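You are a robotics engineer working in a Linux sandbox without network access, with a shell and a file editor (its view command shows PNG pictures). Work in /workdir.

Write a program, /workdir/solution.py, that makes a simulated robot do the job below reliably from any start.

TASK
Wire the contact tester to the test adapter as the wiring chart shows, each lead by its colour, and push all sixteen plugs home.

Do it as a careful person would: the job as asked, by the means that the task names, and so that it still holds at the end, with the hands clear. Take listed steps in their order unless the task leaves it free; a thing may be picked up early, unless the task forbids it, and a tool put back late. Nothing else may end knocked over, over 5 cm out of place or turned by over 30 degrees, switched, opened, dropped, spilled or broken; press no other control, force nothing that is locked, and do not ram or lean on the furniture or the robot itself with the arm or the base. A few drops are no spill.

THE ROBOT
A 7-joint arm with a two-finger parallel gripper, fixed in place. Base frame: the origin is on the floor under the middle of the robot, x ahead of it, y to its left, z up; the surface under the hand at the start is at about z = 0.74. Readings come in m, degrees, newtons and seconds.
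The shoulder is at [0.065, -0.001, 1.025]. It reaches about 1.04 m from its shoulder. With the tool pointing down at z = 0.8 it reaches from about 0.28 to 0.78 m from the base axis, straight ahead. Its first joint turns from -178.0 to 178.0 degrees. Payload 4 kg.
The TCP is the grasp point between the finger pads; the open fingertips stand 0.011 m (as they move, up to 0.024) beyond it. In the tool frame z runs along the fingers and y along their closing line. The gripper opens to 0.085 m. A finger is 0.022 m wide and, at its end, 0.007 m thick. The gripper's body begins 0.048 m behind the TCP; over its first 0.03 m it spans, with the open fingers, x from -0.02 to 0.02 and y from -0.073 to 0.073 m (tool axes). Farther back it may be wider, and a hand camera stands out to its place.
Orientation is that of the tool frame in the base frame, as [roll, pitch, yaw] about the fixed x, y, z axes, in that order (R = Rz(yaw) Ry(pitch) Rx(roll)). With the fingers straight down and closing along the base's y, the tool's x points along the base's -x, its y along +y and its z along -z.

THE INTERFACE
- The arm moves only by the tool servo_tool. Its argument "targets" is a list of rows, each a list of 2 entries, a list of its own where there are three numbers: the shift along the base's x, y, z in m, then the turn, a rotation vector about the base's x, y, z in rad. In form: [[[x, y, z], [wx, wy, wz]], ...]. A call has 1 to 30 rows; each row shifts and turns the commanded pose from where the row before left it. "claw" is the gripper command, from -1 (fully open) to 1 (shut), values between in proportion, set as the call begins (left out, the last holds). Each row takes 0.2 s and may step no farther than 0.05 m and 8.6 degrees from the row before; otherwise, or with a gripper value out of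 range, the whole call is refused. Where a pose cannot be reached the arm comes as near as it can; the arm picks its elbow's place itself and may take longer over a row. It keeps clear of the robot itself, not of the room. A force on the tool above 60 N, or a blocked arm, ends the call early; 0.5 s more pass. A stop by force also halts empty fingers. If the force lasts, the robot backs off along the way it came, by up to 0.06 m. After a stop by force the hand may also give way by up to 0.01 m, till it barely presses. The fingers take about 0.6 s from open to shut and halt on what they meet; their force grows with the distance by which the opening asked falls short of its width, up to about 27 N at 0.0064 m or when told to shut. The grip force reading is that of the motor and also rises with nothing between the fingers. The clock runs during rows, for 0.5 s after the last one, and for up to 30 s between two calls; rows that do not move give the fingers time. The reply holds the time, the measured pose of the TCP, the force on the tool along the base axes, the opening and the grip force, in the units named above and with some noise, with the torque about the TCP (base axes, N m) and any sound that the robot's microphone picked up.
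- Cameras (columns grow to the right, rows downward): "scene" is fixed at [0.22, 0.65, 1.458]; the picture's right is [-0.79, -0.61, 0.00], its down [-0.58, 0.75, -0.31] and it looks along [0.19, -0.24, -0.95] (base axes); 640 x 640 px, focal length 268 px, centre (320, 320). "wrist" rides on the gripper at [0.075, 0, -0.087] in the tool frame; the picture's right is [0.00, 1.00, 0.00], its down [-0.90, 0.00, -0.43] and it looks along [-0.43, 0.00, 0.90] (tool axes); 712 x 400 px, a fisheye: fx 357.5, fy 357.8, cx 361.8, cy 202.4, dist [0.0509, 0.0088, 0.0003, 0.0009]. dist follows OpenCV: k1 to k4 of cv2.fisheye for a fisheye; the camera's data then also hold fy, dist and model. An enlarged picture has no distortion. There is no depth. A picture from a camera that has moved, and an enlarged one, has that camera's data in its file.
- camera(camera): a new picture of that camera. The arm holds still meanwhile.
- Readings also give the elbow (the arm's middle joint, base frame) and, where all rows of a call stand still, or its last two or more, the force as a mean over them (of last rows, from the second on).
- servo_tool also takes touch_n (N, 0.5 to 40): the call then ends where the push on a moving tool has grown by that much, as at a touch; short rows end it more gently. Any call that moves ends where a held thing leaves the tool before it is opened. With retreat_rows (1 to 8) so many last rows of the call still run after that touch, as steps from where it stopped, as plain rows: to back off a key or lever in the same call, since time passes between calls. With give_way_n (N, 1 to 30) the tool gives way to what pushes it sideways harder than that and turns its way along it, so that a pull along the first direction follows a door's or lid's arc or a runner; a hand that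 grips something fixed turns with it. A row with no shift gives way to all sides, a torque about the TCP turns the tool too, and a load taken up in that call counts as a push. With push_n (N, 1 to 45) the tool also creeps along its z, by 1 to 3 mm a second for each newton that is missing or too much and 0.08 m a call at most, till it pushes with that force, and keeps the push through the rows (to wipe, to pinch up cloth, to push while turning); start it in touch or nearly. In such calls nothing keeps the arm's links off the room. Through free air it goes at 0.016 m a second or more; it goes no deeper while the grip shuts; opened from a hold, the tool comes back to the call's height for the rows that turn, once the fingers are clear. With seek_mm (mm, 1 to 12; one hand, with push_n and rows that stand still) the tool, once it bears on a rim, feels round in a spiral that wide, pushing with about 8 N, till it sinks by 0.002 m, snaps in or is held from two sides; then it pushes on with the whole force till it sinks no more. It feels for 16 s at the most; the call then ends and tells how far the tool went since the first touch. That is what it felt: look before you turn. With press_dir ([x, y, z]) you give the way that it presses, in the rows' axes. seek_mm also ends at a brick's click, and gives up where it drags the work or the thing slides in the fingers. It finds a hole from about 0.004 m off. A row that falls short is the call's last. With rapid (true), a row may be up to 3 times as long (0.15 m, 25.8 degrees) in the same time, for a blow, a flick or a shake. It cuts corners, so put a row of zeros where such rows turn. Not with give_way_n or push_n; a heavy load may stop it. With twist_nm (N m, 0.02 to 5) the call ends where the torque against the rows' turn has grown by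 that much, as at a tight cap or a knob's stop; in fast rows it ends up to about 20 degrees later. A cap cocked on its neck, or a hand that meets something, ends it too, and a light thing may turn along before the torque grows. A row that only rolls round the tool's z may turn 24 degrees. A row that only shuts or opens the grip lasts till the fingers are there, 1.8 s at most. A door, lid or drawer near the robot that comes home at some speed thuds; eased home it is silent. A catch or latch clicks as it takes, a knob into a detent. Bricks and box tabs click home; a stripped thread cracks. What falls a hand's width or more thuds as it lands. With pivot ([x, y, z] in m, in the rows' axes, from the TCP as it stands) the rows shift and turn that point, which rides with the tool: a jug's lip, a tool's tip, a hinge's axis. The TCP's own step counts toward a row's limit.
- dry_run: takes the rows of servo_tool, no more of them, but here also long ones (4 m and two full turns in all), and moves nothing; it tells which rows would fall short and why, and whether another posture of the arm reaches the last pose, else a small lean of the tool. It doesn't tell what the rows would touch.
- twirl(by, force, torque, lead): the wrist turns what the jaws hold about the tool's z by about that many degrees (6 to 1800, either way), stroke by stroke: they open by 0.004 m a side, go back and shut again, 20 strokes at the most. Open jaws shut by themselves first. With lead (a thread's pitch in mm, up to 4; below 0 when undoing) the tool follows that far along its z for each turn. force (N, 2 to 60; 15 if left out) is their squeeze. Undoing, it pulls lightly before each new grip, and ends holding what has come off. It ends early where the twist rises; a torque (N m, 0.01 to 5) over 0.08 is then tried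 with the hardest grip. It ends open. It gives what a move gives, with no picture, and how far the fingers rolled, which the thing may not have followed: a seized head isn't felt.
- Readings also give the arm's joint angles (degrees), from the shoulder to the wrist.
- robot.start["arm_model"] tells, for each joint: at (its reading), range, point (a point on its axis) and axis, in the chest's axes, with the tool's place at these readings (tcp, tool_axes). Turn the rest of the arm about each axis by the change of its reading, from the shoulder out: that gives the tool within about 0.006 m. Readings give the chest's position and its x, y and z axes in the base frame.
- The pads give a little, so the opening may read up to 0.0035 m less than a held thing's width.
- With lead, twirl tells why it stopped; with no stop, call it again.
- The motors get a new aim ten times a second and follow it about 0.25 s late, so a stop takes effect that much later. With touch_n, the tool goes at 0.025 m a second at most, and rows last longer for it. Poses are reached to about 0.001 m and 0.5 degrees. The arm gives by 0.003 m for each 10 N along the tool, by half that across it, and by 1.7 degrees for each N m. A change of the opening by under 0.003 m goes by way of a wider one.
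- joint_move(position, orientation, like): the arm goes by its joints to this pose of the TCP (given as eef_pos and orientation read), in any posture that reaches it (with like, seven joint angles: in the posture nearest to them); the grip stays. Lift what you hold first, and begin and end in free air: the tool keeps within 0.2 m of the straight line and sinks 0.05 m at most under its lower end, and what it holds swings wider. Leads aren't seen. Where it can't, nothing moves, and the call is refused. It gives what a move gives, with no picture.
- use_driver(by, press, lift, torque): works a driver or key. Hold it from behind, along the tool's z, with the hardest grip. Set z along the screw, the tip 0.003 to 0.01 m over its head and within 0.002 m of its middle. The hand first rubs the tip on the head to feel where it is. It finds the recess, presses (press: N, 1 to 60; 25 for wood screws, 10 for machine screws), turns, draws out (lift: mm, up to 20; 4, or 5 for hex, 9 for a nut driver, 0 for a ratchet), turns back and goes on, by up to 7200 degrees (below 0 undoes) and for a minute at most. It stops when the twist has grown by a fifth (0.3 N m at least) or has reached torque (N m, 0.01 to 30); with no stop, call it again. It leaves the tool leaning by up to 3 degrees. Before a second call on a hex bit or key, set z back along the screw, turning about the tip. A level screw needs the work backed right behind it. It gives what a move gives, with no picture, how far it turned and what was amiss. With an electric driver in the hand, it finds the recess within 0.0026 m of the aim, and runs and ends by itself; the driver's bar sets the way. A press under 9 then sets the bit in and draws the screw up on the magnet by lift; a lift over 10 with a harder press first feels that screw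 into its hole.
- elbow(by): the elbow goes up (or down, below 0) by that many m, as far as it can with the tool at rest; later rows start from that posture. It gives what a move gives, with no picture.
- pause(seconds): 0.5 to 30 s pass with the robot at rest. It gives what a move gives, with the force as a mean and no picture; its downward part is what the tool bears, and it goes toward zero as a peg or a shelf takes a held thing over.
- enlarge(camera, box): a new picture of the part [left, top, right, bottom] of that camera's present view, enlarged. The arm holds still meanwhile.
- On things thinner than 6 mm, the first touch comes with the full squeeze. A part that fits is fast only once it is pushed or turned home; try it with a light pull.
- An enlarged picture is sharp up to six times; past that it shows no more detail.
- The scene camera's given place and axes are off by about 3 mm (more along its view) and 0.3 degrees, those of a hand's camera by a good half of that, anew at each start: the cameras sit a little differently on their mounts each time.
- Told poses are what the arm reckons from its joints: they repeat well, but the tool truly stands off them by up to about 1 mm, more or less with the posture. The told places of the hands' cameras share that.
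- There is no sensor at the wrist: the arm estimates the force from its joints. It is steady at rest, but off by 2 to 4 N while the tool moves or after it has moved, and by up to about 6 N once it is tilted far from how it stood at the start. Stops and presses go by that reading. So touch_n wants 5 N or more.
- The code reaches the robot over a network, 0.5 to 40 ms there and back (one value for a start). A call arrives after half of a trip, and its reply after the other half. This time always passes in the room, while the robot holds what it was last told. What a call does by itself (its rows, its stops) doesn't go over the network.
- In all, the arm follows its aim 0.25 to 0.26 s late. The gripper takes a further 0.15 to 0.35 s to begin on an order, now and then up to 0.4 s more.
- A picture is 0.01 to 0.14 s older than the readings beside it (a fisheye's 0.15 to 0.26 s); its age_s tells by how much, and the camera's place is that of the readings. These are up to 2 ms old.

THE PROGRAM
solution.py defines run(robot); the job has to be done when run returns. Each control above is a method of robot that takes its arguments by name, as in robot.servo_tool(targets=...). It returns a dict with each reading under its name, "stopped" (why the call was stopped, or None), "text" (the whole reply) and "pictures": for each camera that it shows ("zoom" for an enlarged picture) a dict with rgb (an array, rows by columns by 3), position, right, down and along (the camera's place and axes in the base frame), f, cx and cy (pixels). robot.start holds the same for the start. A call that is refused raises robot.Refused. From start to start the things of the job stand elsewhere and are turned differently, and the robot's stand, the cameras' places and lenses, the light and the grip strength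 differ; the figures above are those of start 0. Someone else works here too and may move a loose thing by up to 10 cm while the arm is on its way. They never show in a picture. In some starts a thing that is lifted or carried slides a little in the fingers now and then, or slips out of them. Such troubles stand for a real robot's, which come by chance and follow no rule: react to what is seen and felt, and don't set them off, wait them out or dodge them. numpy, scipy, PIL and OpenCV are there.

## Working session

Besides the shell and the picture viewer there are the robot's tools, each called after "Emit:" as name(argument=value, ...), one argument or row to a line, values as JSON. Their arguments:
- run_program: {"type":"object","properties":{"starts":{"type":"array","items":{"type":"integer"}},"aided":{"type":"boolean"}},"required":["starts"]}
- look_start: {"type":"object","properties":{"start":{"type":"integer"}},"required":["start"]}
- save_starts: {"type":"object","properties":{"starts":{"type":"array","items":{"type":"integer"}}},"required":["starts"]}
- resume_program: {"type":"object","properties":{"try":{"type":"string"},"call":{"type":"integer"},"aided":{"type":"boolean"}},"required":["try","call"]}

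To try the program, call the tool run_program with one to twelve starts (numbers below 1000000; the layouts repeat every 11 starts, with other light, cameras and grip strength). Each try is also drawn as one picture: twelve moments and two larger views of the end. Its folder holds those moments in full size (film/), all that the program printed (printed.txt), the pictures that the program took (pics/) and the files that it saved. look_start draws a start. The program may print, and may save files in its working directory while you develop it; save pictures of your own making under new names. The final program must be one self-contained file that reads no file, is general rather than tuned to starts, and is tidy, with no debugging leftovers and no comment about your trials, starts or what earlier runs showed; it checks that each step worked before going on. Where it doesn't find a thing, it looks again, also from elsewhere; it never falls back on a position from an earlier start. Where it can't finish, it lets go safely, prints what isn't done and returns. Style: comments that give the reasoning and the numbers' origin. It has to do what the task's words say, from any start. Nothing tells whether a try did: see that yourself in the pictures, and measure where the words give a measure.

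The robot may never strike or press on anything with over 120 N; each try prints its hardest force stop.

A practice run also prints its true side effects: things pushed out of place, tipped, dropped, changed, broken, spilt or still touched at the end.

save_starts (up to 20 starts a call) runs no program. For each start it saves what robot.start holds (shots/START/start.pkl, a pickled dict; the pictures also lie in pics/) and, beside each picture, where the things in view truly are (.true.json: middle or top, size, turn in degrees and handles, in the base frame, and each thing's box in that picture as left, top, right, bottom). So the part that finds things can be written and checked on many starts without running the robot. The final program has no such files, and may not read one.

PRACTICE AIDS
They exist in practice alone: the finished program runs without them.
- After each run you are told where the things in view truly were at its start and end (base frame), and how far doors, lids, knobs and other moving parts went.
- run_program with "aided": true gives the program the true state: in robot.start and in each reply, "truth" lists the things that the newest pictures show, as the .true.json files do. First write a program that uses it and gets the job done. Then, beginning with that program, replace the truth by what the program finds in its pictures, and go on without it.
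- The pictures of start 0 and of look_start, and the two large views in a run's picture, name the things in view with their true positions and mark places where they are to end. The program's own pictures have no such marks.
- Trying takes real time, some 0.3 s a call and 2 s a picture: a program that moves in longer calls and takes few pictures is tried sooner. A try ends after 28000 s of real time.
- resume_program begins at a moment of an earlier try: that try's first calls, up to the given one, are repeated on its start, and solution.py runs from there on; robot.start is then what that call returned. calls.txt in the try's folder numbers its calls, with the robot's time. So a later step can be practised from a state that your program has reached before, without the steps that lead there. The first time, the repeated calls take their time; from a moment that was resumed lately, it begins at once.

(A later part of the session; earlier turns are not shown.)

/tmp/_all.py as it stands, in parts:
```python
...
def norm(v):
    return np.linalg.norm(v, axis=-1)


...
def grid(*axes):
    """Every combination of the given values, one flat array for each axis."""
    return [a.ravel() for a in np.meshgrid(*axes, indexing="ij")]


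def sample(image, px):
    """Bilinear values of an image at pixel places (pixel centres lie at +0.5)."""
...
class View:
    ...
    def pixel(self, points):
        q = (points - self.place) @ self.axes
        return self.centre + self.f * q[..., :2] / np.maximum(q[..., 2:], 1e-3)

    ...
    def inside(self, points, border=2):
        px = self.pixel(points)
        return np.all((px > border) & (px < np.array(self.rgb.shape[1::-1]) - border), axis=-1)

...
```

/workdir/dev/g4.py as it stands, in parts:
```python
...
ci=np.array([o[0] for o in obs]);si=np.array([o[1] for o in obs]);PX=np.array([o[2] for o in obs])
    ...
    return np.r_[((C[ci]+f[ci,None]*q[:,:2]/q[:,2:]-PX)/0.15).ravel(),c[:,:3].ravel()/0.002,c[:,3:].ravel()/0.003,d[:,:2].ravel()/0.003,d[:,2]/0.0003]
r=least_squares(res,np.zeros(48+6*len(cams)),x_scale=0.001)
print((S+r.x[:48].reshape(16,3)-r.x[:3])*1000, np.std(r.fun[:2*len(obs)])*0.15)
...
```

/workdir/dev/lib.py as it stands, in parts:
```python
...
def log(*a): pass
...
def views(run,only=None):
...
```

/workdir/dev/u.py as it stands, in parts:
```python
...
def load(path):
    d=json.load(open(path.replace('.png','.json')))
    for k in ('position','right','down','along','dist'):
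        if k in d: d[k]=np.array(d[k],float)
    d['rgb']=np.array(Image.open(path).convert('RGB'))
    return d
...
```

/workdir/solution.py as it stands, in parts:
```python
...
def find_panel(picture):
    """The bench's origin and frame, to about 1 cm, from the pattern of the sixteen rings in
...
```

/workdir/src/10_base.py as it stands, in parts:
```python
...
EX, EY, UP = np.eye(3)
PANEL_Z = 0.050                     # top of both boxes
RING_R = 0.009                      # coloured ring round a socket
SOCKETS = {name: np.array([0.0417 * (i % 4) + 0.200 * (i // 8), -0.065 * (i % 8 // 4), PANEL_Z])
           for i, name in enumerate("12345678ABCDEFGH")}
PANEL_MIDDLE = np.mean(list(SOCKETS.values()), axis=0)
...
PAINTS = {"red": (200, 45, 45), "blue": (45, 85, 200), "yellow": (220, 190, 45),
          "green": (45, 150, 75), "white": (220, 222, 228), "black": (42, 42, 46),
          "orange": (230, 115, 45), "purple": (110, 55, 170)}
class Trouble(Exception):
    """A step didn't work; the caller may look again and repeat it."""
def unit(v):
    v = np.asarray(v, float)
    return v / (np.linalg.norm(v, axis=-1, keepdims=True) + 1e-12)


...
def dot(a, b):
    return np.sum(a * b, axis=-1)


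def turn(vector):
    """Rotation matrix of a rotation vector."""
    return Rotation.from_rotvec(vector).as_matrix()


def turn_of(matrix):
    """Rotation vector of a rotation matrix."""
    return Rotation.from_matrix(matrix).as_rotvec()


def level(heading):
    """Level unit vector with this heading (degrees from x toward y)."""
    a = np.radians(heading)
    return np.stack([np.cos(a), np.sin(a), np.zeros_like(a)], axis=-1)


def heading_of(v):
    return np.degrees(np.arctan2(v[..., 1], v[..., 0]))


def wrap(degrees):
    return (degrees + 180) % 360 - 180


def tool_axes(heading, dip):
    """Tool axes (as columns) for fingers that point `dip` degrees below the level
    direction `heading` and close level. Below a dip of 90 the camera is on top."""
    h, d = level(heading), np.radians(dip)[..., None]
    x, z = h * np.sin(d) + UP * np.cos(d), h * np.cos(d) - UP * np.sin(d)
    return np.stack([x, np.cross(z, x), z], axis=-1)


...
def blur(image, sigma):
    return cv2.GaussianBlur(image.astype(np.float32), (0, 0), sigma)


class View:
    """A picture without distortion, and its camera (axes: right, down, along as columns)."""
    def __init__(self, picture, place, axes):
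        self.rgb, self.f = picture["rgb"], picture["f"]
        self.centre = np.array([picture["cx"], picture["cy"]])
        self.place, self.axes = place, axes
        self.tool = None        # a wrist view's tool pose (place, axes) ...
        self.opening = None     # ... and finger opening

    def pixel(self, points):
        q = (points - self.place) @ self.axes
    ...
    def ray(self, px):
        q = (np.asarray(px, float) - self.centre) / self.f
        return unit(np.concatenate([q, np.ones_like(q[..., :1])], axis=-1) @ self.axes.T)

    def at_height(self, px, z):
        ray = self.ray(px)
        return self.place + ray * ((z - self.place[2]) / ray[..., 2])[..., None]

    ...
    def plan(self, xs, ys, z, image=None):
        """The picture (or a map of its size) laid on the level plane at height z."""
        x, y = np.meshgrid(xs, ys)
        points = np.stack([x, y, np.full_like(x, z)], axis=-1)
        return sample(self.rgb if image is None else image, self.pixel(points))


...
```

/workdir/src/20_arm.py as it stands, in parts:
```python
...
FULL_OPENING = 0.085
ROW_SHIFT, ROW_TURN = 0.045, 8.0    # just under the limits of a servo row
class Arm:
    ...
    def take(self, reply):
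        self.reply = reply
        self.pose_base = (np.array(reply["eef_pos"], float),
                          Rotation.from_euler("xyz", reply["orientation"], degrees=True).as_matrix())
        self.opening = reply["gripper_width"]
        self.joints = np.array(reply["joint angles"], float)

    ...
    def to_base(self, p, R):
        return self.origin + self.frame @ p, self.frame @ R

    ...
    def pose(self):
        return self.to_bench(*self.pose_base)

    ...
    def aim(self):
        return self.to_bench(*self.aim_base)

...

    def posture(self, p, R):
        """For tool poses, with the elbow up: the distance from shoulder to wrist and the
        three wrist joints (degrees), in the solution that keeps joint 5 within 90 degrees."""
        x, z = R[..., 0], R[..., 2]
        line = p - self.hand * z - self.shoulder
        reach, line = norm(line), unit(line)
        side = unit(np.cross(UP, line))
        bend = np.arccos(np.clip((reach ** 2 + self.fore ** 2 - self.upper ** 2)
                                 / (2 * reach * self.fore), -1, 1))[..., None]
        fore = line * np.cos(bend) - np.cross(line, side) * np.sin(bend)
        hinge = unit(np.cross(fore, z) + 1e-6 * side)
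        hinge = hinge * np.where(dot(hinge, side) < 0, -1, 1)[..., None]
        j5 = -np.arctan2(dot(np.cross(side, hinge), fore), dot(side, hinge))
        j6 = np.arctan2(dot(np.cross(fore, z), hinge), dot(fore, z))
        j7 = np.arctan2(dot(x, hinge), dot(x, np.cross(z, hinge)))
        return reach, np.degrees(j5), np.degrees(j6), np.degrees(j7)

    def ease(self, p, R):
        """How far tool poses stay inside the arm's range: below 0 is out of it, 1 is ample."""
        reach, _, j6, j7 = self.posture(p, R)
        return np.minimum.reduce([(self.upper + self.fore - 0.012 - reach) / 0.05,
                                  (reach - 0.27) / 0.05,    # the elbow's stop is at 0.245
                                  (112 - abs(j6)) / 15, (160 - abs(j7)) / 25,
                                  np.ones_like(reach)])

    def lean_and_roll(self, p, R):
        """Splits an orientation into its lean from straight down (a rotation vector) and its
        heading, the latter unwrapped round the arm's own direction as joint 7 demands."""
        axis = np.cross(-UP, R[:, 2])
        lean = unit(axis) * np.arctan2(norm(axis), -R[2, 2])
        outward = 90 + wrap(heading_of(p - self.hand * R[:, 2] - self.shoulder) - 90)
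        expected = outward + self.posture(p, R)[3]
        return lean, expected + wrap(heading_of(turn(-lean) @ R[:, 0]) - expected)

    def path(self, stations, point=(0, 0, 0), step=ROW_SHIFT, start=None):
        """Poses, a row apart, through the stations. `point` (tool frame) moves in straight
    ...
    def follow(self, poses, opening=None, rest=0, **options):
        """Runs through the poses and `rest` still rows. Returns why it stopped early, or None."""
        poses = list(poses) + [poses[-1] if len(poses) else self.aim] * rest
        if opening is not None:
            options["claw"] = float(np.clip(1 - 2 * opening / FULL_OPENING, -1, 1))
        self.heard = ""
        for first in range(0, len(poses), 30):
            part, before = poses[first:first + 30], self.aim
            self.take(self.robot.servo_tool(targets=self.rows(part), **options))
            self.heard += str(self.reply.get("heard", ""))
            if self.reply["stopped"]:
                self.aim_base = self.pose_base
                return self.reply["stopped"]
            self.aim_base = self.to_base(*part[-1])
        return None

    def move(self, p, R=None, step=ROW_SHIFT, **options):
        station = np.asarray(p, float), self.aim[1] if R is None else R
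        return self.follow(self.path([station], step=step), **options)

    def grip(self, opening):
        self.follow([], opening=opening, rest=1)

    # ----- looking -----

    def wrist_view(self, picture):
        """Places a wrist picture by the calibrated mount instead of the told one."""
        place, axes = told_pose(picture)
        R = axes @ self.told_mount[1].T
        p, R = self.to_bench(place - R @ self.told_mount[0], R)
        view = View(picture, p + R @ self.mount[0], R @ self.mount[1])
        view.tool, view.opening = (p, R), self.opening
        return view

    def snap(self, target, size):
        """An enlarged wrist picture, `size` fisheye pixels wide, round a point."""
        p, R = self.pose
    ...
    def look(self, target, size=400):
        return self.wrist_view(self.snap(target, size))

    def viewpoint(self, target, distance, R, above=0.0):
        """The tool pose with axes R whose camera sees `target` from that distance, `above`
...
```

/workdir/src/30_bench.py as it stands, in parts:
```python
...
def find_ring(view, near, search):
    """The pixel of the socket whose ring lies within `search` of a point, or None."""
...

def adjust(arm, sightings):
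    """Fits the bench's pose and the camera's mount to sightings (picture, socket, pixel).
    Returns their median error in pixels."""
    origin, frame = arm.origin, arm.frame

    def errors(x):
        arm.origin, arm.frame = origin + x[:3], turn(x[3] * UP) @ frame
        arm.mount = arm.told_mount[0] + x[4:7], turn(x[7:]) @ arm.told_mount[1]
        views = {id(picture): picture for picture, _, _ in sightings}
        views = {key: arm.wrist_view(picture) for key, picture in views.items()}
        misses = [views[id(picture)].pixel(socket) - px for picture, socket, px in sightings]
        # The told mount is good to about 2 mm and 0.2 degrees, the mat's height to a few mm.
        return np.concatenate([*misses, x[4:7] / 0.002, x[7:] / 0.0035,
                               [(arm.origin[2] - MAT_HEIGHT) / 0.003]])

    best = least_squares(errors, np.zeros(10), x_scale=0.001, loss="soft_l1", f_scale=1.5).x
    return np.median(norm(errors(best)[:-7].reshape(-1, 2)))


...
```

View /workdir/pics/a.png

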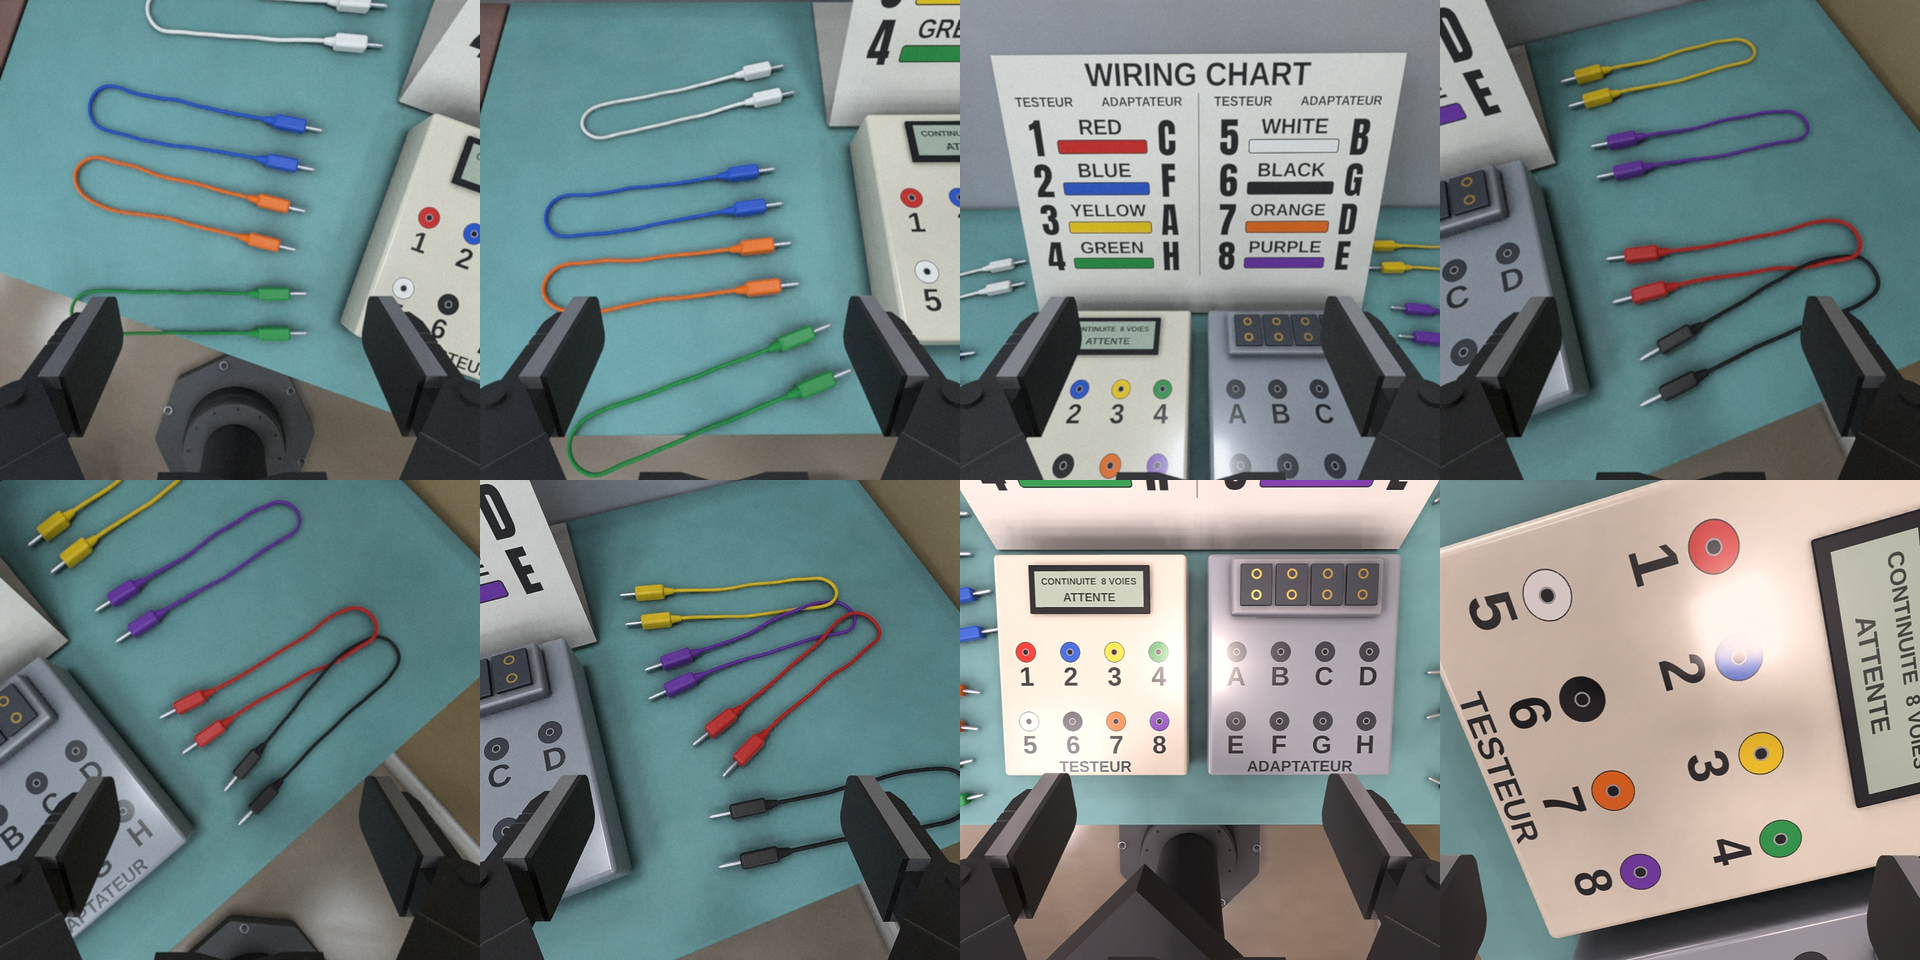

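```bash
cd /workdir/dev; sed -i 's/x_scale=0.001)/x_scale=0.001,loss="soft_l1",max_nfev=60)/; /^V=/d; /^mont/d' g4.py; cat >> g4.py <<'E'
e=norm(r.fun[:2*len(obs)].reshape(-1,2))*0.15;print(np.median(e),[(ci[i],si[i],e[i].round(1)) for i in np.where(e>0.7)[0]])
E
time python3 g4.py; cat > g5.py <<'E'
from lib import *
a=np.array(Image.open('../runs/003_start9/pics/008_zoom.png').convert('RGB'));b=np.array(Image.open('../runs/003_start9/pics/014_zoom.png').convert('RGB'))
c=list(views('007_start16').values())[3].rgb
def g(im,x0,x1,y0,y1,k):
    o=cv2.resize((255*(im[y0:y1,x0:x1]/255.)**0.7).astype(np.uint8),None,fx=k,fy=k,interpolation=cv2.INTER_CUBIC)
    return o
Image.fromarray(np.hstack([g(a,290,440,120,620,2),g(b,200,500,80,580,2),np.vstack([g(c,0,250,420,670,2),g(c,462,712,420,670,2)])])).save('../pics/a.png')
E
python3 g5.py
```

```text
[[  0.       0.      50.    ]
 [ 42.1586  -0.0837  50.0231]
 [ 84.255   -0.1647  50.0706]
 [126.287   -0.2652  50.2406]
 [ -0.132  -66.2169  50.0316]
 [ 42.0266 -66.306   50.0467]
 [ 84.1131 -66.3822  50.0931]
 [126.2072 -66.4679  50.1055]
 [200.4358  -0.4048  49.9636]
 [242.6144  -0.5014  49.9781]
 [284.7146  -0.6127  50.1187]
 [326.8178  -0.7071  50.1746]
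 [200.2591 -66.6315  49.9822]
 [242.4672 -66.7376  50.0708]
 [284.559  -66.8413  50.1276]
 [326.659  -66.9333  50.1645]] 1.5988954054955744
0.038546378235681855 [(18, 10, 21.1), (18, 11, 2.1), (18, 14, 23.5)]
real	0m1.582s
user	0m2.950s
sys	0m0.044s
```

View /workdir/pics/a.png

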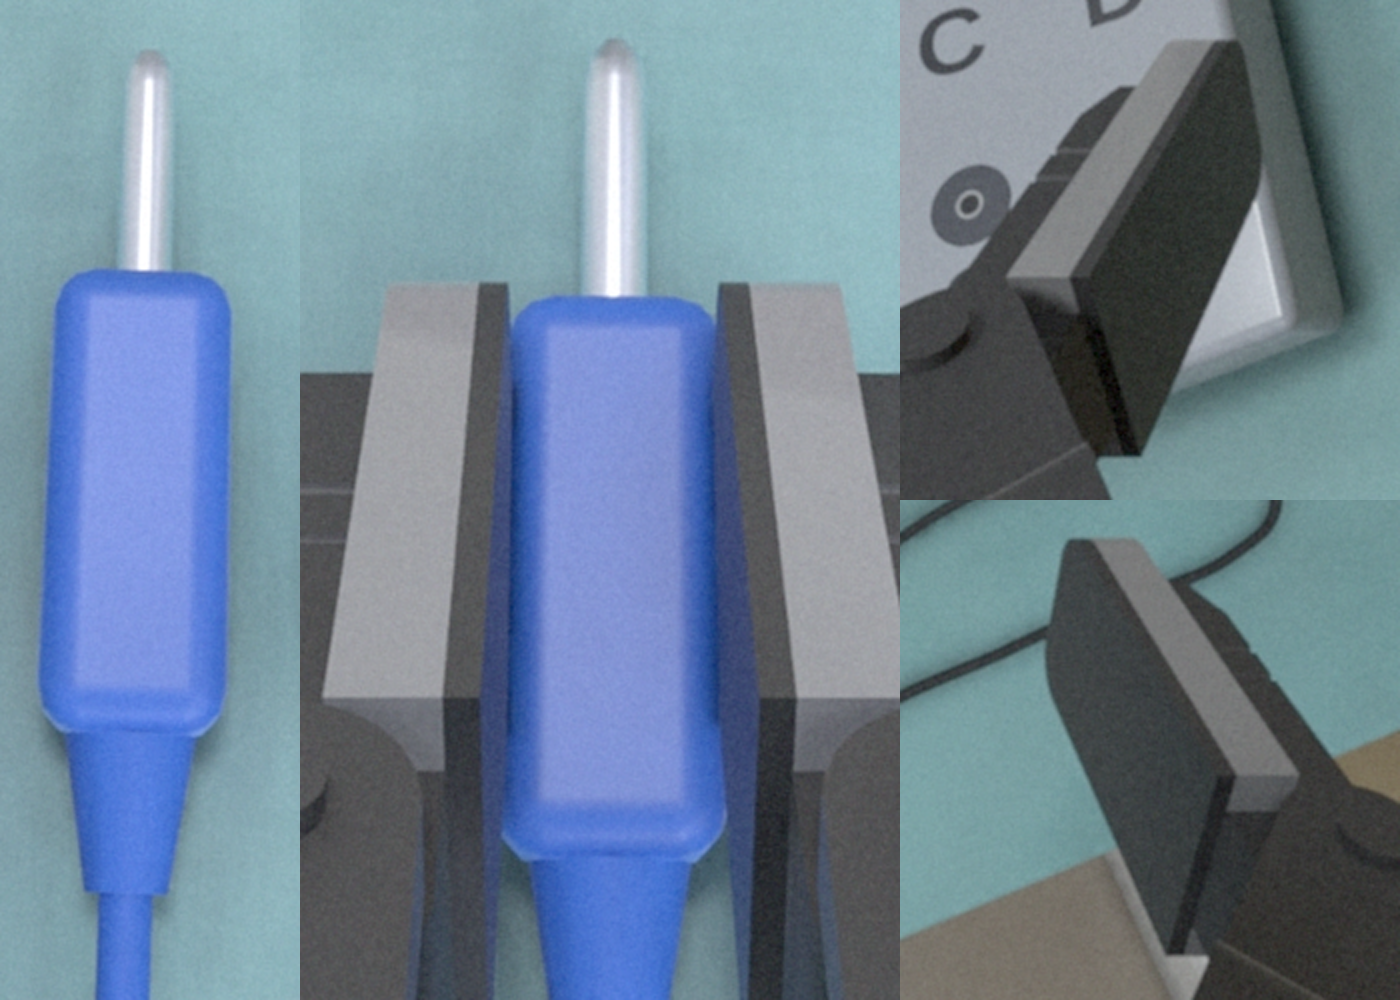

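```bash
cd /workdir/dev; cat > g6.py <<'E'
from lib import *
v=list(views('007_start16').values())[3]
s,tm,m,o,F=pickle.load(open('../runs/007_start16/sight.pkl','rb'));print(tm[0])
v.place,v.axes=tm
L=(np.array([(1170,42),(1213,41),(1072,278),(1008,277),(1241,41),(1091,278),(1141,456),(1262,170)])-[900,0])/2+[0,420]
R=(np.array([(1138,540),(1095,540),(1236,775),(1298,775),(1068,540),(1217,775),(1167,955),(1046,650)])-[900,500])/2+[462,420]
for q in (L,R):
    r=v.ray(q);print((v.place+r*((0.011-v.place[0])/r[:,0])[:,None])[:6]*1000)
    print((v.place+r*((np.sign(r[0,1])*0.04265-v.place[1])/r[:,1])[:,None])[4:]*1000)
E
python3 g6.py
python3 - <<'E'
import re
s=open('../src/10_base.py').read().replace('0.0417 *','0.042 *').replace('-0.065 *','-0.066 *');open('../src/10_base.py','w').write(s)
s=open('../src/20_arm.py').read()
a=s.index('    def posture');b=s.index('    def lean_and_roll')
s=s[:a]+'''    def posture(self, p, R):
        """For tool poses: the distance from shoulder to wrist, and the seven joint angles
        (degrees) with the elbow straight up and the wrist bent forward."""
        x, z = R[..., 0], R[..., 2]
        line = p - self.hand * z - self.shoulder
        reach, line = norm(line), unit(line)
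        side = unit(np.cross(UP, line))
        lift, bend = (np.arccos(np.clip((reach ** 2 + a ** 2 - b ** 2) / (2 * reach * a), -1, 1))
                      for a, b in [(self.upper, self.fore), (self.fore, self.upper)])
        fore = line * np.cos(bend)[..., None] - np.cross(line, side) * np.sin(bend)[..., None]
        hinge = unit(np.cross(fore, z))
        return reach, np.degrees([
            np.radians(heading_of(line @ self.frame.T)), np.arccos(line[..., 2]) - lift,
            0 * reach, lift + bend,
            np.arctan2(dot(np.cross(hinge, side), fore), dot(side, hinge)),
            np.arccos(np.clip(dot(fore, z), -1, 1)),
            np.arctan2(dot(x, hinge), dot(x, np.cross(z, hinge)))])

    def ease(self, p, R):
        """How far tool poses stay inside the arm's range: below 0 is out of it, 1 is ample.
        A nearly straight wrist counts as out, because joints 5 and 7 whirl round there."""
        reach, (*_, j5, j6, j7) = self.posture(p, R)
        return np.minimum.reduce([(self.upper + self.fore - 0.012 - reach) / 0.05,
                                  (reach - 0.27) / 0.05,    # the elbow's stop is at 0.245
                                  (112 - j6) / 15, (j6 - 15) / 15, (150 - abs(j5)) / 25,
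                                  (160 - abs(j7)) / 25, np.ones_like(reach)])

'''+s[b:]
s=s.replace("self.posture(p, R)[3]","self.posture(p, R)[1][6]")
open('../src/20_arm.py','w').write(s)
E
cat > e5.py <<'E'
def run(robot):
    arm=Arm(robot)
    arm.origin, arm.frame = find_panel(robot.start['pictures']['scene'])
    P=[((-0.1,-0.05,0.18),0,90),((-0.1,-0.05,0.18),20,32),((0.08,-0.05,0.18),-40,120),((0.42,-0.05,0.18),140,32),((0.25,-0.05,0.18),200,120)]
    for p,h,d in P:
        p=np.array(p);R=tool_axes(h,d);log('model',arm.ease(p,R),arm.posture(p,R)[1].round())
        pb,Rb=arm.to_base(p,R)
        r=arm.robot.joint_move(position=pb.tolist(),orientation=Rotation.from_matrix(Rb).as_euler('xyz',degrees=True).tolist(),like=arm.posture(p,R)[1].tolist())
        arm.take(r);arm.aim_base=pb,Rb;log('jm',arm.joints,arm.pose[0]-p,[l for l in r['text'].split('\n') if l.split(':')[0] not in robot.start])
    for p,h,d in P:
        p=np.array(p);R=tool_axes(h,d)
        ps=arm.path([(p,R)]);log('ease',min(arm.ease(*x) for x in ps))
        arm.follow(ps);log('servo',arm.joints,arm.pose[0]-p)
        r=arm.robot.elbow(by=0.3);arm.take(r);log('elbow',arm.joints,arm.pose[0]-p,[l for l in r['text'].split('\n') if l.split(':')[0] not in robot.start][1:])
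    arm.move(p+[0.45,0,0.1]);log(arm.pose[0],[l for l in arm.reply['text'].split('\n') if l.split(':')[0] not in robot.start])
    arm.follow([],rest=2);log(arm.pose[0])
E
cd ..; cat src/[123]*.py src/90_dev.py dev/e5.py > solution.py
```

```text
[ 0.074  -0.0017 -0.0869]
[[ 11.     -48.9748   5.7832]
 [ 11.     -44.4799   5.9742]
 [ 11.     -44.12   -26.632 ]
 [ 11.     -49.1674 -26.5352]
 [ 11.     -41.506    5.9769]
 [ 11.     -42.6373 -26.6308]]
[[  9.1921 -42.65     8.645 ]
 [ 10.9805 -42.65   -26.6121]
 [ -9.5271 -42.65   -26.8538]
 [ -8.1416 -42.65     7.9094]]
[[ 11.      45.7748   6.2433]
 [ 11.      41.1998   6.2392]
 [ 11.      40.935  -26.2544]
 [ 11.      45.7906 -26.2502]
 [ 11.      38.3271   6.2366]
 [ 11.      39.447  -26.2557]]
[[  4.1964  42.65    16.3057]
 [  6.0962  42.65   -21.5293]
 [-16.1934  42.65   -21.8809]
 [-12.5635  42.65    16.7841]]
```

Emit:
run_program(
  starts=[2],
  aided=true,
)

```text
start 2: the program ran to its end; ended at 73 s after 17 calls; force stops 0; side effects: none; picture: runs/008_start2/film.png
truly, at the start (base frame, m): red test lead middle [0.674, 0.025, 0.743]; red test plug middle [0.57, 0.093, 0.746], turned 141.0 degrees; red test plug middle [0.597, 0.122, 0.746], turned 133.0 degrees; blue test lead middle [0.217, 0.637, 0.743]; blue test plug middle [0.267, 0.524, 0.746], turned 125.0 degrees; blue test plug middle [0.301, 0.546, 0.746], turned 122.0 degrees; yellow test lead middle [0.842, 0.17, 0.743]; yellow test plug middle [0.74, 0.241, 0.746], turned 148.0 degrees; green test lead middle [0.06, 0.534, 0.743]; green test plug middle [0.124, 0.427, 0.746], turned 136.0 degrees; green test plug middle [0.155, 0.453, 0.746], turned 126.0 degrees; white test lead middle [0.276, 0.714,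 0.743]; white test plug middle [0.335, 0.605, 0.746], turned 134.0 degrees; white test plug middle [0.367, 0.63, 0.746], turned 124.0 degrees; black test lead middle [0.594, -0.035, 0.743]; black test plug middle [0.491, 0.033, 0.746], turned 143.0 degrees
truly, at the end (base frame, m): red test lead middle [0.674, 0.025, 0.743]; red test plug middle [0.57, 0.093, 0.746], turned 141.0 degrees; red test plug middle [0.597, 0.122, 0.746], turned 133.0 degrees; blue test lead middle [0.217, 0.637, 0.743]; blue test plug middle [0.267, 0.524, 0.746], turned 125.0 degrees; blue test plug middle [0.301, 0.546, 0.746], turned 122.0 degrees; yellow test lead middle [0.842, 0.17, 0.743]; yellow test plug middle [0.74, 0.241, 0.746], turned 148.0 degrees; yellow test plug middle [0.768, 0.269, 0.746], turned 134.0 degrees; green test lead middle [0.06, 0.534, 0.743]; green test plug middle [0.124, 0.427, 0.746], turned 136.0 degrees; green test plug middle [0.155, 0.453, 0.746], turned 126.0 degrees; white test lead middle [0.276, 0.714, 0.743]; white test plug middle [0.335, 0.605, 0.746], turned 134.0 degrees; white test plug middle [0.367, 0.63, 0.746], turned 124.0 degrees; black test lead middle [0.594, -0.035, 0.743]
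```

```bash
cd /workdir; d=$(ls -d runs/* | tail -1); cut -c1-420 $d/log.txt
```

```text
[0 0/0] wall 11:22:44
[0 0/3] model 1.0 [  71.   32.    0.   88.    0.   61. -116.]
[1 17/12] jm [  71.8   31.5    1.3   87.8   -0.6   60.8 -115.1] [ 0.0002 -0.0003 -0.0001] []
[1 17/12] model 0.8598 [  98.   53.    0.   75.   46.   92. -139.]
[2 20/14] jm [  98.7   53.1    2.3   75.    44.5   91.  -137.3] [-0.0005  0.0002  0.    ] []
[2 20/14] model 1.0 [ 32.  20.   0. 118. -47.  38. -80.]
[3 25/17] jm [ 32.5  19.8   1.5 117.9 -47.7  38.4 -78.6] [0.0003 0.0002 0.    ] []
[3 25/17] model 1.0 [-16.  52.   0.  77. -53.  84. 134.]
[4 36/26] jm [-18.5  52.4  -3.5  77.2 -50.5  83.1 132.7] [ 0.0007 -0.0003  0.    ] []
[4 36/26] model 1.0 [ 47.  24.   0. 111.  43.  44.  76.]
[5 42/31] jm [ 45.5  23.6  -1.1 111.3  43.6  43.8  76.7] [ 0.0003 -0.0005 -0.0003] []
[5 42/31] ease 1.0
[6 48/35] servo [  87.1   32.7   25.7   88.5  -15.    62.3 -102.9] [ 0.0002 -0.0002 -0.0001]
[7 49/36] elbow [  78.9   31.6   12.5   88.1   -7.2   61.1 -109.4] [ 0.     -0.      0.0002] []
[7 49/36] ease 0.8598
[8 51/37] servo [ 111.    54.5   26.4   76.1   29.6   82.4 -126.6] [-0.     -0.0001  0.    ]
[9 52/38] elbow [ 107.4   53.6   19.3   75.8   34.2   84.7 -130. ] [-0.      0.0002  0.0001] []
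[9 52/38] ease 0.1325
[10 56/41] servo [ 24.   20.3  -9.5 117.7 -42.6  35.3 -83.7] [ 0.0001 -0.      0.    ]
[11 56/42] elbow [ 23.9  20.4  -9.4 117.6 -42.6  35.5 -83.6] [ 0.0003  0.     -0.0001] []
[11 56/42] ease 1.0
[12 61/45] servo [-42.4  66.2 -57.1  76.1  -7.3  66.2 102.8] [ 0.0004 -0.0001 -0.0005]
[13 64/47] elbow [-17.   52.   -1.   77.6 -52.   83.8 133.5] [-0.001   0.      0.0002] []
[13 64/47] ease 0.497
[14 67/49] servo [ 71.2  25.5  33.9 112.5  23.4  35.2  95.6] [0.0004 0.0003 0.0007]
[15 68/50] elbow [ 62.8  24.2  22.  112.1  31.8  37.8  87.5] [0.0001 0.0005 0.0002] []
[16 72/52] [ 0.6988 -0.0487  0.2809] ["joints allow a turn about the tool's z of: [360.0, -30.0]"]
[17 73/53] [ 0.6998 -0.0494  0.2812]
```

```bash
cd /workdir/dev; cat > g7.py <<'E'
from lib import *
def hsv(c):
    return cv2.cvtColor(np.float32([[c]])/255,cv2.COLOR_RGB2HSV)[0,0].round(2)
for s in (0,3,6,16):
  for v in views(f'007_start{s}').values():
    out=[]
    def med(P):
        px=v.pixel(P);ok=v.inside(P)&(px[:,1]<430)
        return np.median(sample(v.rgb,px[ok]),axis=0) if ok.sum()>len(P)*0.15 else None
    def rect(x0,x1,y0,y1,z): return np.column_stack(grid(np.linspace(x0,x1,20),np.linspace(y0,y1,20),[z]))
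    m=med(np.vstack([rect(-0.35,-0.08,-0.18,0.25,0),rect(0.42,0.7,-0.18,0.25,0)]))
    if m is None: continue
    g=np.array([95,150,150])/m
    for n,P in (('test',rect(-0.02,0.145,-0.11,0.02,.05)),('adap',rect(0.18,0.345,-0.11,0.02,.05))):
        c=med(P)
        if c is not None: out.append((n,(c*g).astype(int).tolist()))
    seen=set()
    for t in v.d['truth']:
        if 'plug' in t['name'] and t['name'] not in seen:
            c=med((np.array(t['centre'])-v.d['origin'])@v.d['frame']+rect(-.003,.003,-.003,.003,0))
            if c is not None: out.append((t['name'][:3],(c*g).astype(int).tolist()));seen.add(t['name'])
    print(s,m,*[f'{a}{b}' for a,b in out])
E
python3 g7.py
```

```text
0 [136. 173. 176.] test[176, 197, 180] blu[67, 105, 185] whi[178, 211, 202]
0 [131. 170. 172.] test[184, 207, 190] blu[60, 101, 194] whi[184, 222, 214]
0 [ 85. 112. 112.] blu[58, 103, 215] yel[205, 192, 54] whi[232, 257, 255]
0 [ 89. 117. 116.] yel[209, 196, 55]
0 [103. 135. 134.] test[231, 252, 237] adap[142, 162, 171] red[178, 51, 42] yel[207, 194, 48]
3 [118. 166. 175.] test[181, 198, 180] blu[70, 105, 188] gre[64, 145, 87] whi[194, 217, 210]
3 [109. 155. 163.] test[192, 208, 188] blu[61, 101, 193] whi[203, 224, 218]
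3 [ 98. 143. 147.] yel[215, 197, 44]
3 [ 96. 136. 140.] adap[139, 161, 170] red[179, 54, 47] yel[217, 205, 46]
6 [106. 150. 157.] test[182, 202, 183] blu[66, 104, 190] whi[196, 222, 214]
6 [ 97. 142. 150.] test[195, 209, 188] blu[60, 102, 197] whi[211, 232, 224]
6 [ 87. 128. 131.] adap[145, 164, 172] red[191, 63, 59] yel[216, 198, 42]
6 [ 86. 125. 129.] red[195, 72, 67] yel[223, 207, 47]
16 [107. 156. 162.] test[181, 195, 178] blu[63, 100, 189] whi[193, 215, 211]
16 [100. 147. 153.] test[189, 203, 184] blu[58, 102, 199] whi[206, 228, 223]
16 [ 80. 118. 120.] adap[146, 166, 177] red[194, 73, 71] yel[205, 189, 33]
16 [ 87. 127. 130.] red[197, 89, 87] yel[200, 187, 34]
```

```bash
cd /workdir; cat > src/15_shapes.py <<'E'
# ---------------------------------------------------------------------------
# Shapes, for keeping clear. A box is (x0, y0, z0, x1, y1, z1).
# ---------------------------------------------------------------------------
BODY_HALF, BODY_SIDE, BODY_ROUND = 0.015, 0.0065, 0.0028    # a plug's 30 x 13 x 13 mm body
PIN_END, TAIL_END = 0.033, -0.027   # along its axis, from the middle of the body
MAT = (-0.42, -0.20, -0.05, 0.75, 0.31, 0.0)
TESTER = (-0.027, -0.124, 0.0, 0.153, 0.096, PANEL_Z)
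ADAPTER = (0.173, -0.124, 0.0, 0.353, 0.096, PANEL_Z)
FURNITURE = np.array([MAT, TESTER, ADAPTER,
                      (0.193, 0.030, 0.0, 0.333, 0.090, 0.070),     # the adapter's contact block
                      (-1.50, -0.25, -0.05, -0.44, 0.31, 0.10),     # the next bench and its trays
                      (-1.50, 0.29, -1.0, 1.50, 1.00, 2.0),         # wall behind, with its sill
                      (0.75, -2.00, -1.0, 1.50, 1.00, 2.0)])        # wall on the right
CHART_CORNER = np.array([-0.052, 0.115, 0.0])   # lower left
CHART_WIDTH, CHART_HEIGHT = 0.425, 0.31
CHART_UP = unit([0, 0.165, 0.26])
CORNERS = np.array(list(itertools.product((0, 3), (1, 4), (2, 5))))


def fingertip(opening):
    """How far the fingertips stand beyond the TCP: they swing on 57 mm links."""
    return 0.024 - 0.057 + np.sqrt(0.057 ** 2 - (opening / 2 - 0.006) ** 2)


def finger_boxes(opening):
    """Pad, its backing and the linkage of both fingers, in the tool frame."""
    y, z = opening / 2, fingertip(opening)
    one = np.array([(-0.011, y, z - 0.038, 0.011, y + 0.007, z),
                    (-0.0075, y + 0.007, z - 0.038, 0.0075, y + 0.017, z - 0.009),
                    (-0.014, y, z - 0.058, 0.014, y + 0.030, z - 0.038),
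                    (-0.020, y * 0.6 + 0.002, -0.06, 0.020, 0.064 + y * 0.25, z - 0.058)])
    return np.vstack([one, one[:, [0, 4, 2, 3, 1, 5]] * [1, -1, 1, 1, -1, 1]])


def hand_boxes(opening):
    return np.vstack([finger_boxes(opening),
                      [(-0.030, -0.070, -0.090, 0.030, 0.070, -0.060),      # knuckles
                       (-0.040, -0.040, -0.310, 0.040, 0.040, -0.090),      # body and wrist
                       (0.065, -0.014, -0.118, 0.097, 0.014, -0.087),       # camera
                       (-0.053, -0.016, -0.123, -0.030, 0.016, -0.084),     # block opposite it
                       (0.040, -0.046, -0.165, 0.082, 0.046, -0.140)]])     # the wrist's own module


def box_distance(points, boxes):
    """Distance from points to the nearest of some boxes; below 0 inside."""
    nearest = np.inf
    for box in np.atleast_2d(boxes).astype(np.float32):
        x, y, z = (np.maximum(box[i] - points[..., i], points[..., i] - box[i + 3]) for i in range(3))
        outside = np.sqrt(sum(np.maximum(d, 0) ** 2 for d in (x, y, z)))
        nearest = np.minimum(nearest, outside + np.minimum(np.maximum(np.maximum(x, y), z), 0))
    return nearest


def room_at(points):
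    """Distance from points to the fixed things. The chart may be loose, so it gets 1 cm more."""
    q = points - CHART_CORNER
    chart = np.maximum(q @ np.cross(EX, CHART_UP), abs(q[..., 0] - CHART_WIDTH / 2) - CHART_WIDTH / 2)
    return np.minimum(box_distance(points, FURNITURE), chart - 0.01)


def clearance(p, R, opening):
    """Room between the hand and the fixed things, for tool poses. The pads may come close;
    parts farther back are given a margin that grows to 2 cm."""
    points = np.vstack([np.column_stack(grid(*[
        np.linspace(box[i], box[i + 3], 2 + int((box[i + 3] - box[i]) / 0.036)) for i in range(3)]))
        for box in hand_boxes(opening)])
    margin = np.clip(-0.1 * points[:, 2], 0, 0.02)
    placed = p[..., None, :] + points @ np.swapaxes(R, -1, -2)
    return np.min(room_at(placed.astype(np.float32)) - margin, axis=-1)


def crowding(p, R, boxes, points):
    """How many of the points lie in or within 1 mm of tool-frame boxes, for each tool pose."""
    counts = np.zeros(len(p))
    for i in range(0, len(p) if len(points) else 0, 200):
        local = ((points - p[i:i + 200, None]) @ R[i:i + 200]).astype(np.float32)
        counts[i:i + 200] = np.sum(box_distance(local, boxes) < 0.001, axis=1)
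    return counts


E
cat > src/25_see.py <<'E'
# ---------------------------------------------------------------------------
# Fitting by edges and by colours
# ---------------------------------------------------------------------------
def climb(score, x, steps, halvings):
    """Pattern search for a maximum. `score` takes an array with a parameter set in each row."""
    moves = np.array(list(itertools.product((0, -1, 1), repeat=len(x))))
    moves = moves[np.count_nonzero(moves, axis=1) <= 3] * np.asarray(steps)
    for _ in range(halvings + 1):
        for _ in range(12):
            values = score(x + moves)
            x = x + moves[values.argmax()]
            if values.argmax() == 0:
                break
        moves = moves / 2
    return x, values.max()


def edge_map(view, sigma):
    """Colour gradients, scaled so that a step by a tenth of the brightness gives about 1."""
    gy, gx = np.gradient(blur(np.log(view.rgb + 25.0), sigma), axis=(0, 1))
    gain = np.float32(25 * np.hypot(sigma, 1))
    return gx * gain, gy * gain


def edge_support(view, edges, points, normals):
    """0 to 1 for each point: is there an edge across this (unit) normal in the picture?"""
    px = view.pixel(points)
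    n = unit(view.pixel(points + 0.0005 * normals) - px).astype(np.float32)
    gx, gy = sample(edges[0], px), sample(edges[1], px)
    across = norm(gx * n[..., :1] + gy * n[..., 1:])
    along = norm(gy * n[..., :1] - gx * n[..., 1:])
    strength = np.maximum(across - along, 0)
    return strength / (strength + 2)


def ramp(x, zero, one):
    return np.clip((x - zero) / (one - zero), 0, 1)


def in_sight(view):
    """1 where a wrist picture shows the room, 0 where the fingers are in the way."""
    mask = np.ones(view.rgb.shape[:2], np.float32)
    p, R = view.tool
    for box in finger_boxes(view.opening):
        px = view.pixel(p + box[CORNERS] @ R.T)
        cv2.fillConvexPoly(mask, cv2.convexHull(px.astype(np.int32)), 0)
    return cv2.erode(mask, np.ones((7, 7)))


def balanced(view):
    """The picture in neutral light, judged by the bench's large surfaces of known colour."""
    surfaces = [((-0.40, -0.06), (-0.18, 0.28), 0, (107, 150, 154)),
                ((0.39, 0.72), (-0.18, 0.28), 0, (107, 150, 154)),
                ((-0.06, 0.39), (-0.19, -0.15), 0, (107, 150, 154)),
                ((-0.02, 0.145), (-0.11, 0.03), PANEL_Z, (218, 213, 199)),
                ((0.18, 0.345), (-0.11, 0.02), PANEL_Z, (160, 163, 177))]
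    gains, weights = [np.zeros(3)], [1e-9]
    for xs, ys, z, colour in surfaces:
        points = np.column_stack(grid(np.arange(*xs, 0.004), np.arange(*ys, 0.004), [z]))
        px = view.pixel(points)
        px = px[sample(view.known, px) > 0.99]
        if len(px) > 10:
            gains.append(np.log(colour / (np.median(sample(view.rgb, px), axis=0) + 0.5)))
            weights.append(float(len(px)) ** 2)
    return blur(view.rgb, 0.8) * np.exp(np.average(gains, 0, weights)).astype(np.float32)


def paint_map(view, colour):
    """0 to 1 for each pixel: is it of this lead's colour? The plugs' sheen adds white, which
    leaves the hue as it is, so hue decides; white and black are the greyless extremes."""
    if not view.paints:
        view.known = in_sight(view)
        view.neutral = balanced(view)
    if colour not in view.paints:
        hue, saturation, value = cv2.split(cv2.cvtColor(view.neutral, cv2.COLOR_RGB2HSV))
        red, _, blue = cv2.split(blur(view.neutral, 1) + 1)
        if colour == "white":       # the tester is cream: 9 % less blue than red
            fit = ramp(value, 160, 185) * ramp(saturation, 0.2, 0.13) * ramp(blue / red, 0.935, 0.965)
        elif colour == "black":     # shadows on the mat are dark too, but stay teal
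            fit = np.maximum(ramp(value, 125, 100) * ramp(blue / red, 1.3, 1.2), ramp(value, 60, 45))
        else:
            low, high, pale = {"red": (-22, 10, 0.35), "orange": (12, 35, 0.45),
                               "yellow": (38, 68, 0.45), "green": (105, 162, 0.28),
                               "blue": (208, 242, 0.33), "purple": (250, 300, 0.28)}[colour]
            off = abs(wrap(hue - (low + high) / 2)) - (high - low) / 2
            fit = ramp(off, 2, -2) * ramp(saturation, pale - 0.06, pale + 0.06) * ramp(value, 35, 55)
        view.paints[colour] = (fit * view.known).astype(np.float32)
    return view.paints[colour]


E
cat > src/40_plugs.py <<'E'
# ---------------------------------------------------------------------------
# Plugs in pictures
# ---------------------------------------------------------------------------
class Plug:
    """The middle of a plug's body, and the unit vector toward its pin."""

    def __init__(self, centre, axis, score=0.0):
        self.centre, self.axis, self.score = centre, axis, score

    def at(self, s):
        return self.centre + s * self.axis

    def in_tool(self, p, R):
        return Plug((self.centre - p) @ R, self.axis @ R)

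    def distance(self, points):
        q = points - self.centre
        return norm(q - np.clip(q @ self.axis, TAIL_END, PIN_END)[..., None] * self.axis)

    def __repr__(self): return "Plug(%s h%.0f up%.0f s%.2f)" % ((self.centre * 1000).round(1), heading_of(self.axis), np.degrees(np.arcsin(self.axis[2])), self.score)  #D


def probes(along, across):
    return np.array([(*s, side * w, side * d) for s in along for w, d in across for side in (-1, 1)])


# Where a plug's outline must (True) and mustn't show its colour. A place is given along the
# axis and across it, each as (multiple of the body's apparent half size, metres added).
OUTLINE = [(True, probes([(-0.6, 0), (-0.2, 0), (0.2, 0), (0.6, 0)], [(1, -0.0012), (0.3, 0)])),
           (False, probes([(-0.6, 0), (-0.2, 0), (0.2, 0), (0.6, 0)], [(1, 0.0014)])),
           (True, probes([(1, -0.0015), (-1, 0.002)], [(0.5, 0)])),
           (False, probes([(1, 0.0015), (1, 0.004)], [(0, 0.0034)])),       # beside the pin
           (True, probes([(0, -0.021), (0, -0.024)], [(0, 0.002)])),        # the tail
           (False, probes([(-1, -0.003), (-1, -0.007)], [(0, 0.006)])),
           (True, probes([(0, -0.029), (0, -0.032), (0, -0.036)], [(0, 0)]))]   # the wire


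def plug_scorer(views, colour):
    """A function of centres and axes that tells how well (0 to 1) the views show such a plug."""
    maps = [np.dstack([blur(paint_map(view, colour), 0.0006 * view.f / view.place[2]), view.known])
            for view in views]
    table = np.vstack([places for _, places in OUTLINE])
    cuts = np.cumsum([0] + [len(places) for _, places in OUTLINE[:-1]])
    wanted = np.array([present for present, _ in OUTLINE])

    def score(centres, axes, least_views=2):
        total, count = 0.0, 0.0
        side = unit(np.cross(UP + 1e-3 * EX, axes))     # plugs come to rest on a flat
        for view, image in zip(views, maps):
            sight = unit(centres - view.place)
            across = np.cross(axes, sight)
            sine, across = np.maximum(norm(across), 0.3), unit(across)
            width = BODY_ROUND + (BODY_SIDE - BODY_ROUND) * (
                abs(dot(across, side)) + abs(dot(across, np.cross(axes, side))))
            length = BODY_HALF - BODY_ROUND + (
                BODY_ROUND + (width - BODY_ROUND) * abs(dot(axes, sight))) / sine
            s = table[:, 0] * length[:, None] + table[:, 1]
            w = table[:, 2] * width[:, None] + table[:, 3]
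            points = centres[:, None] + s[..., None] * axes[:, None] + w[..., None] * across[:, None]
            seen = sample(image, view.pixel(points))
            sums = np.add.reduceat(seen, cuts, axis=1)
            share = np.minimum((sums[..., 0] + 0.05) / (sums[..., 1] + 0.1), 1)
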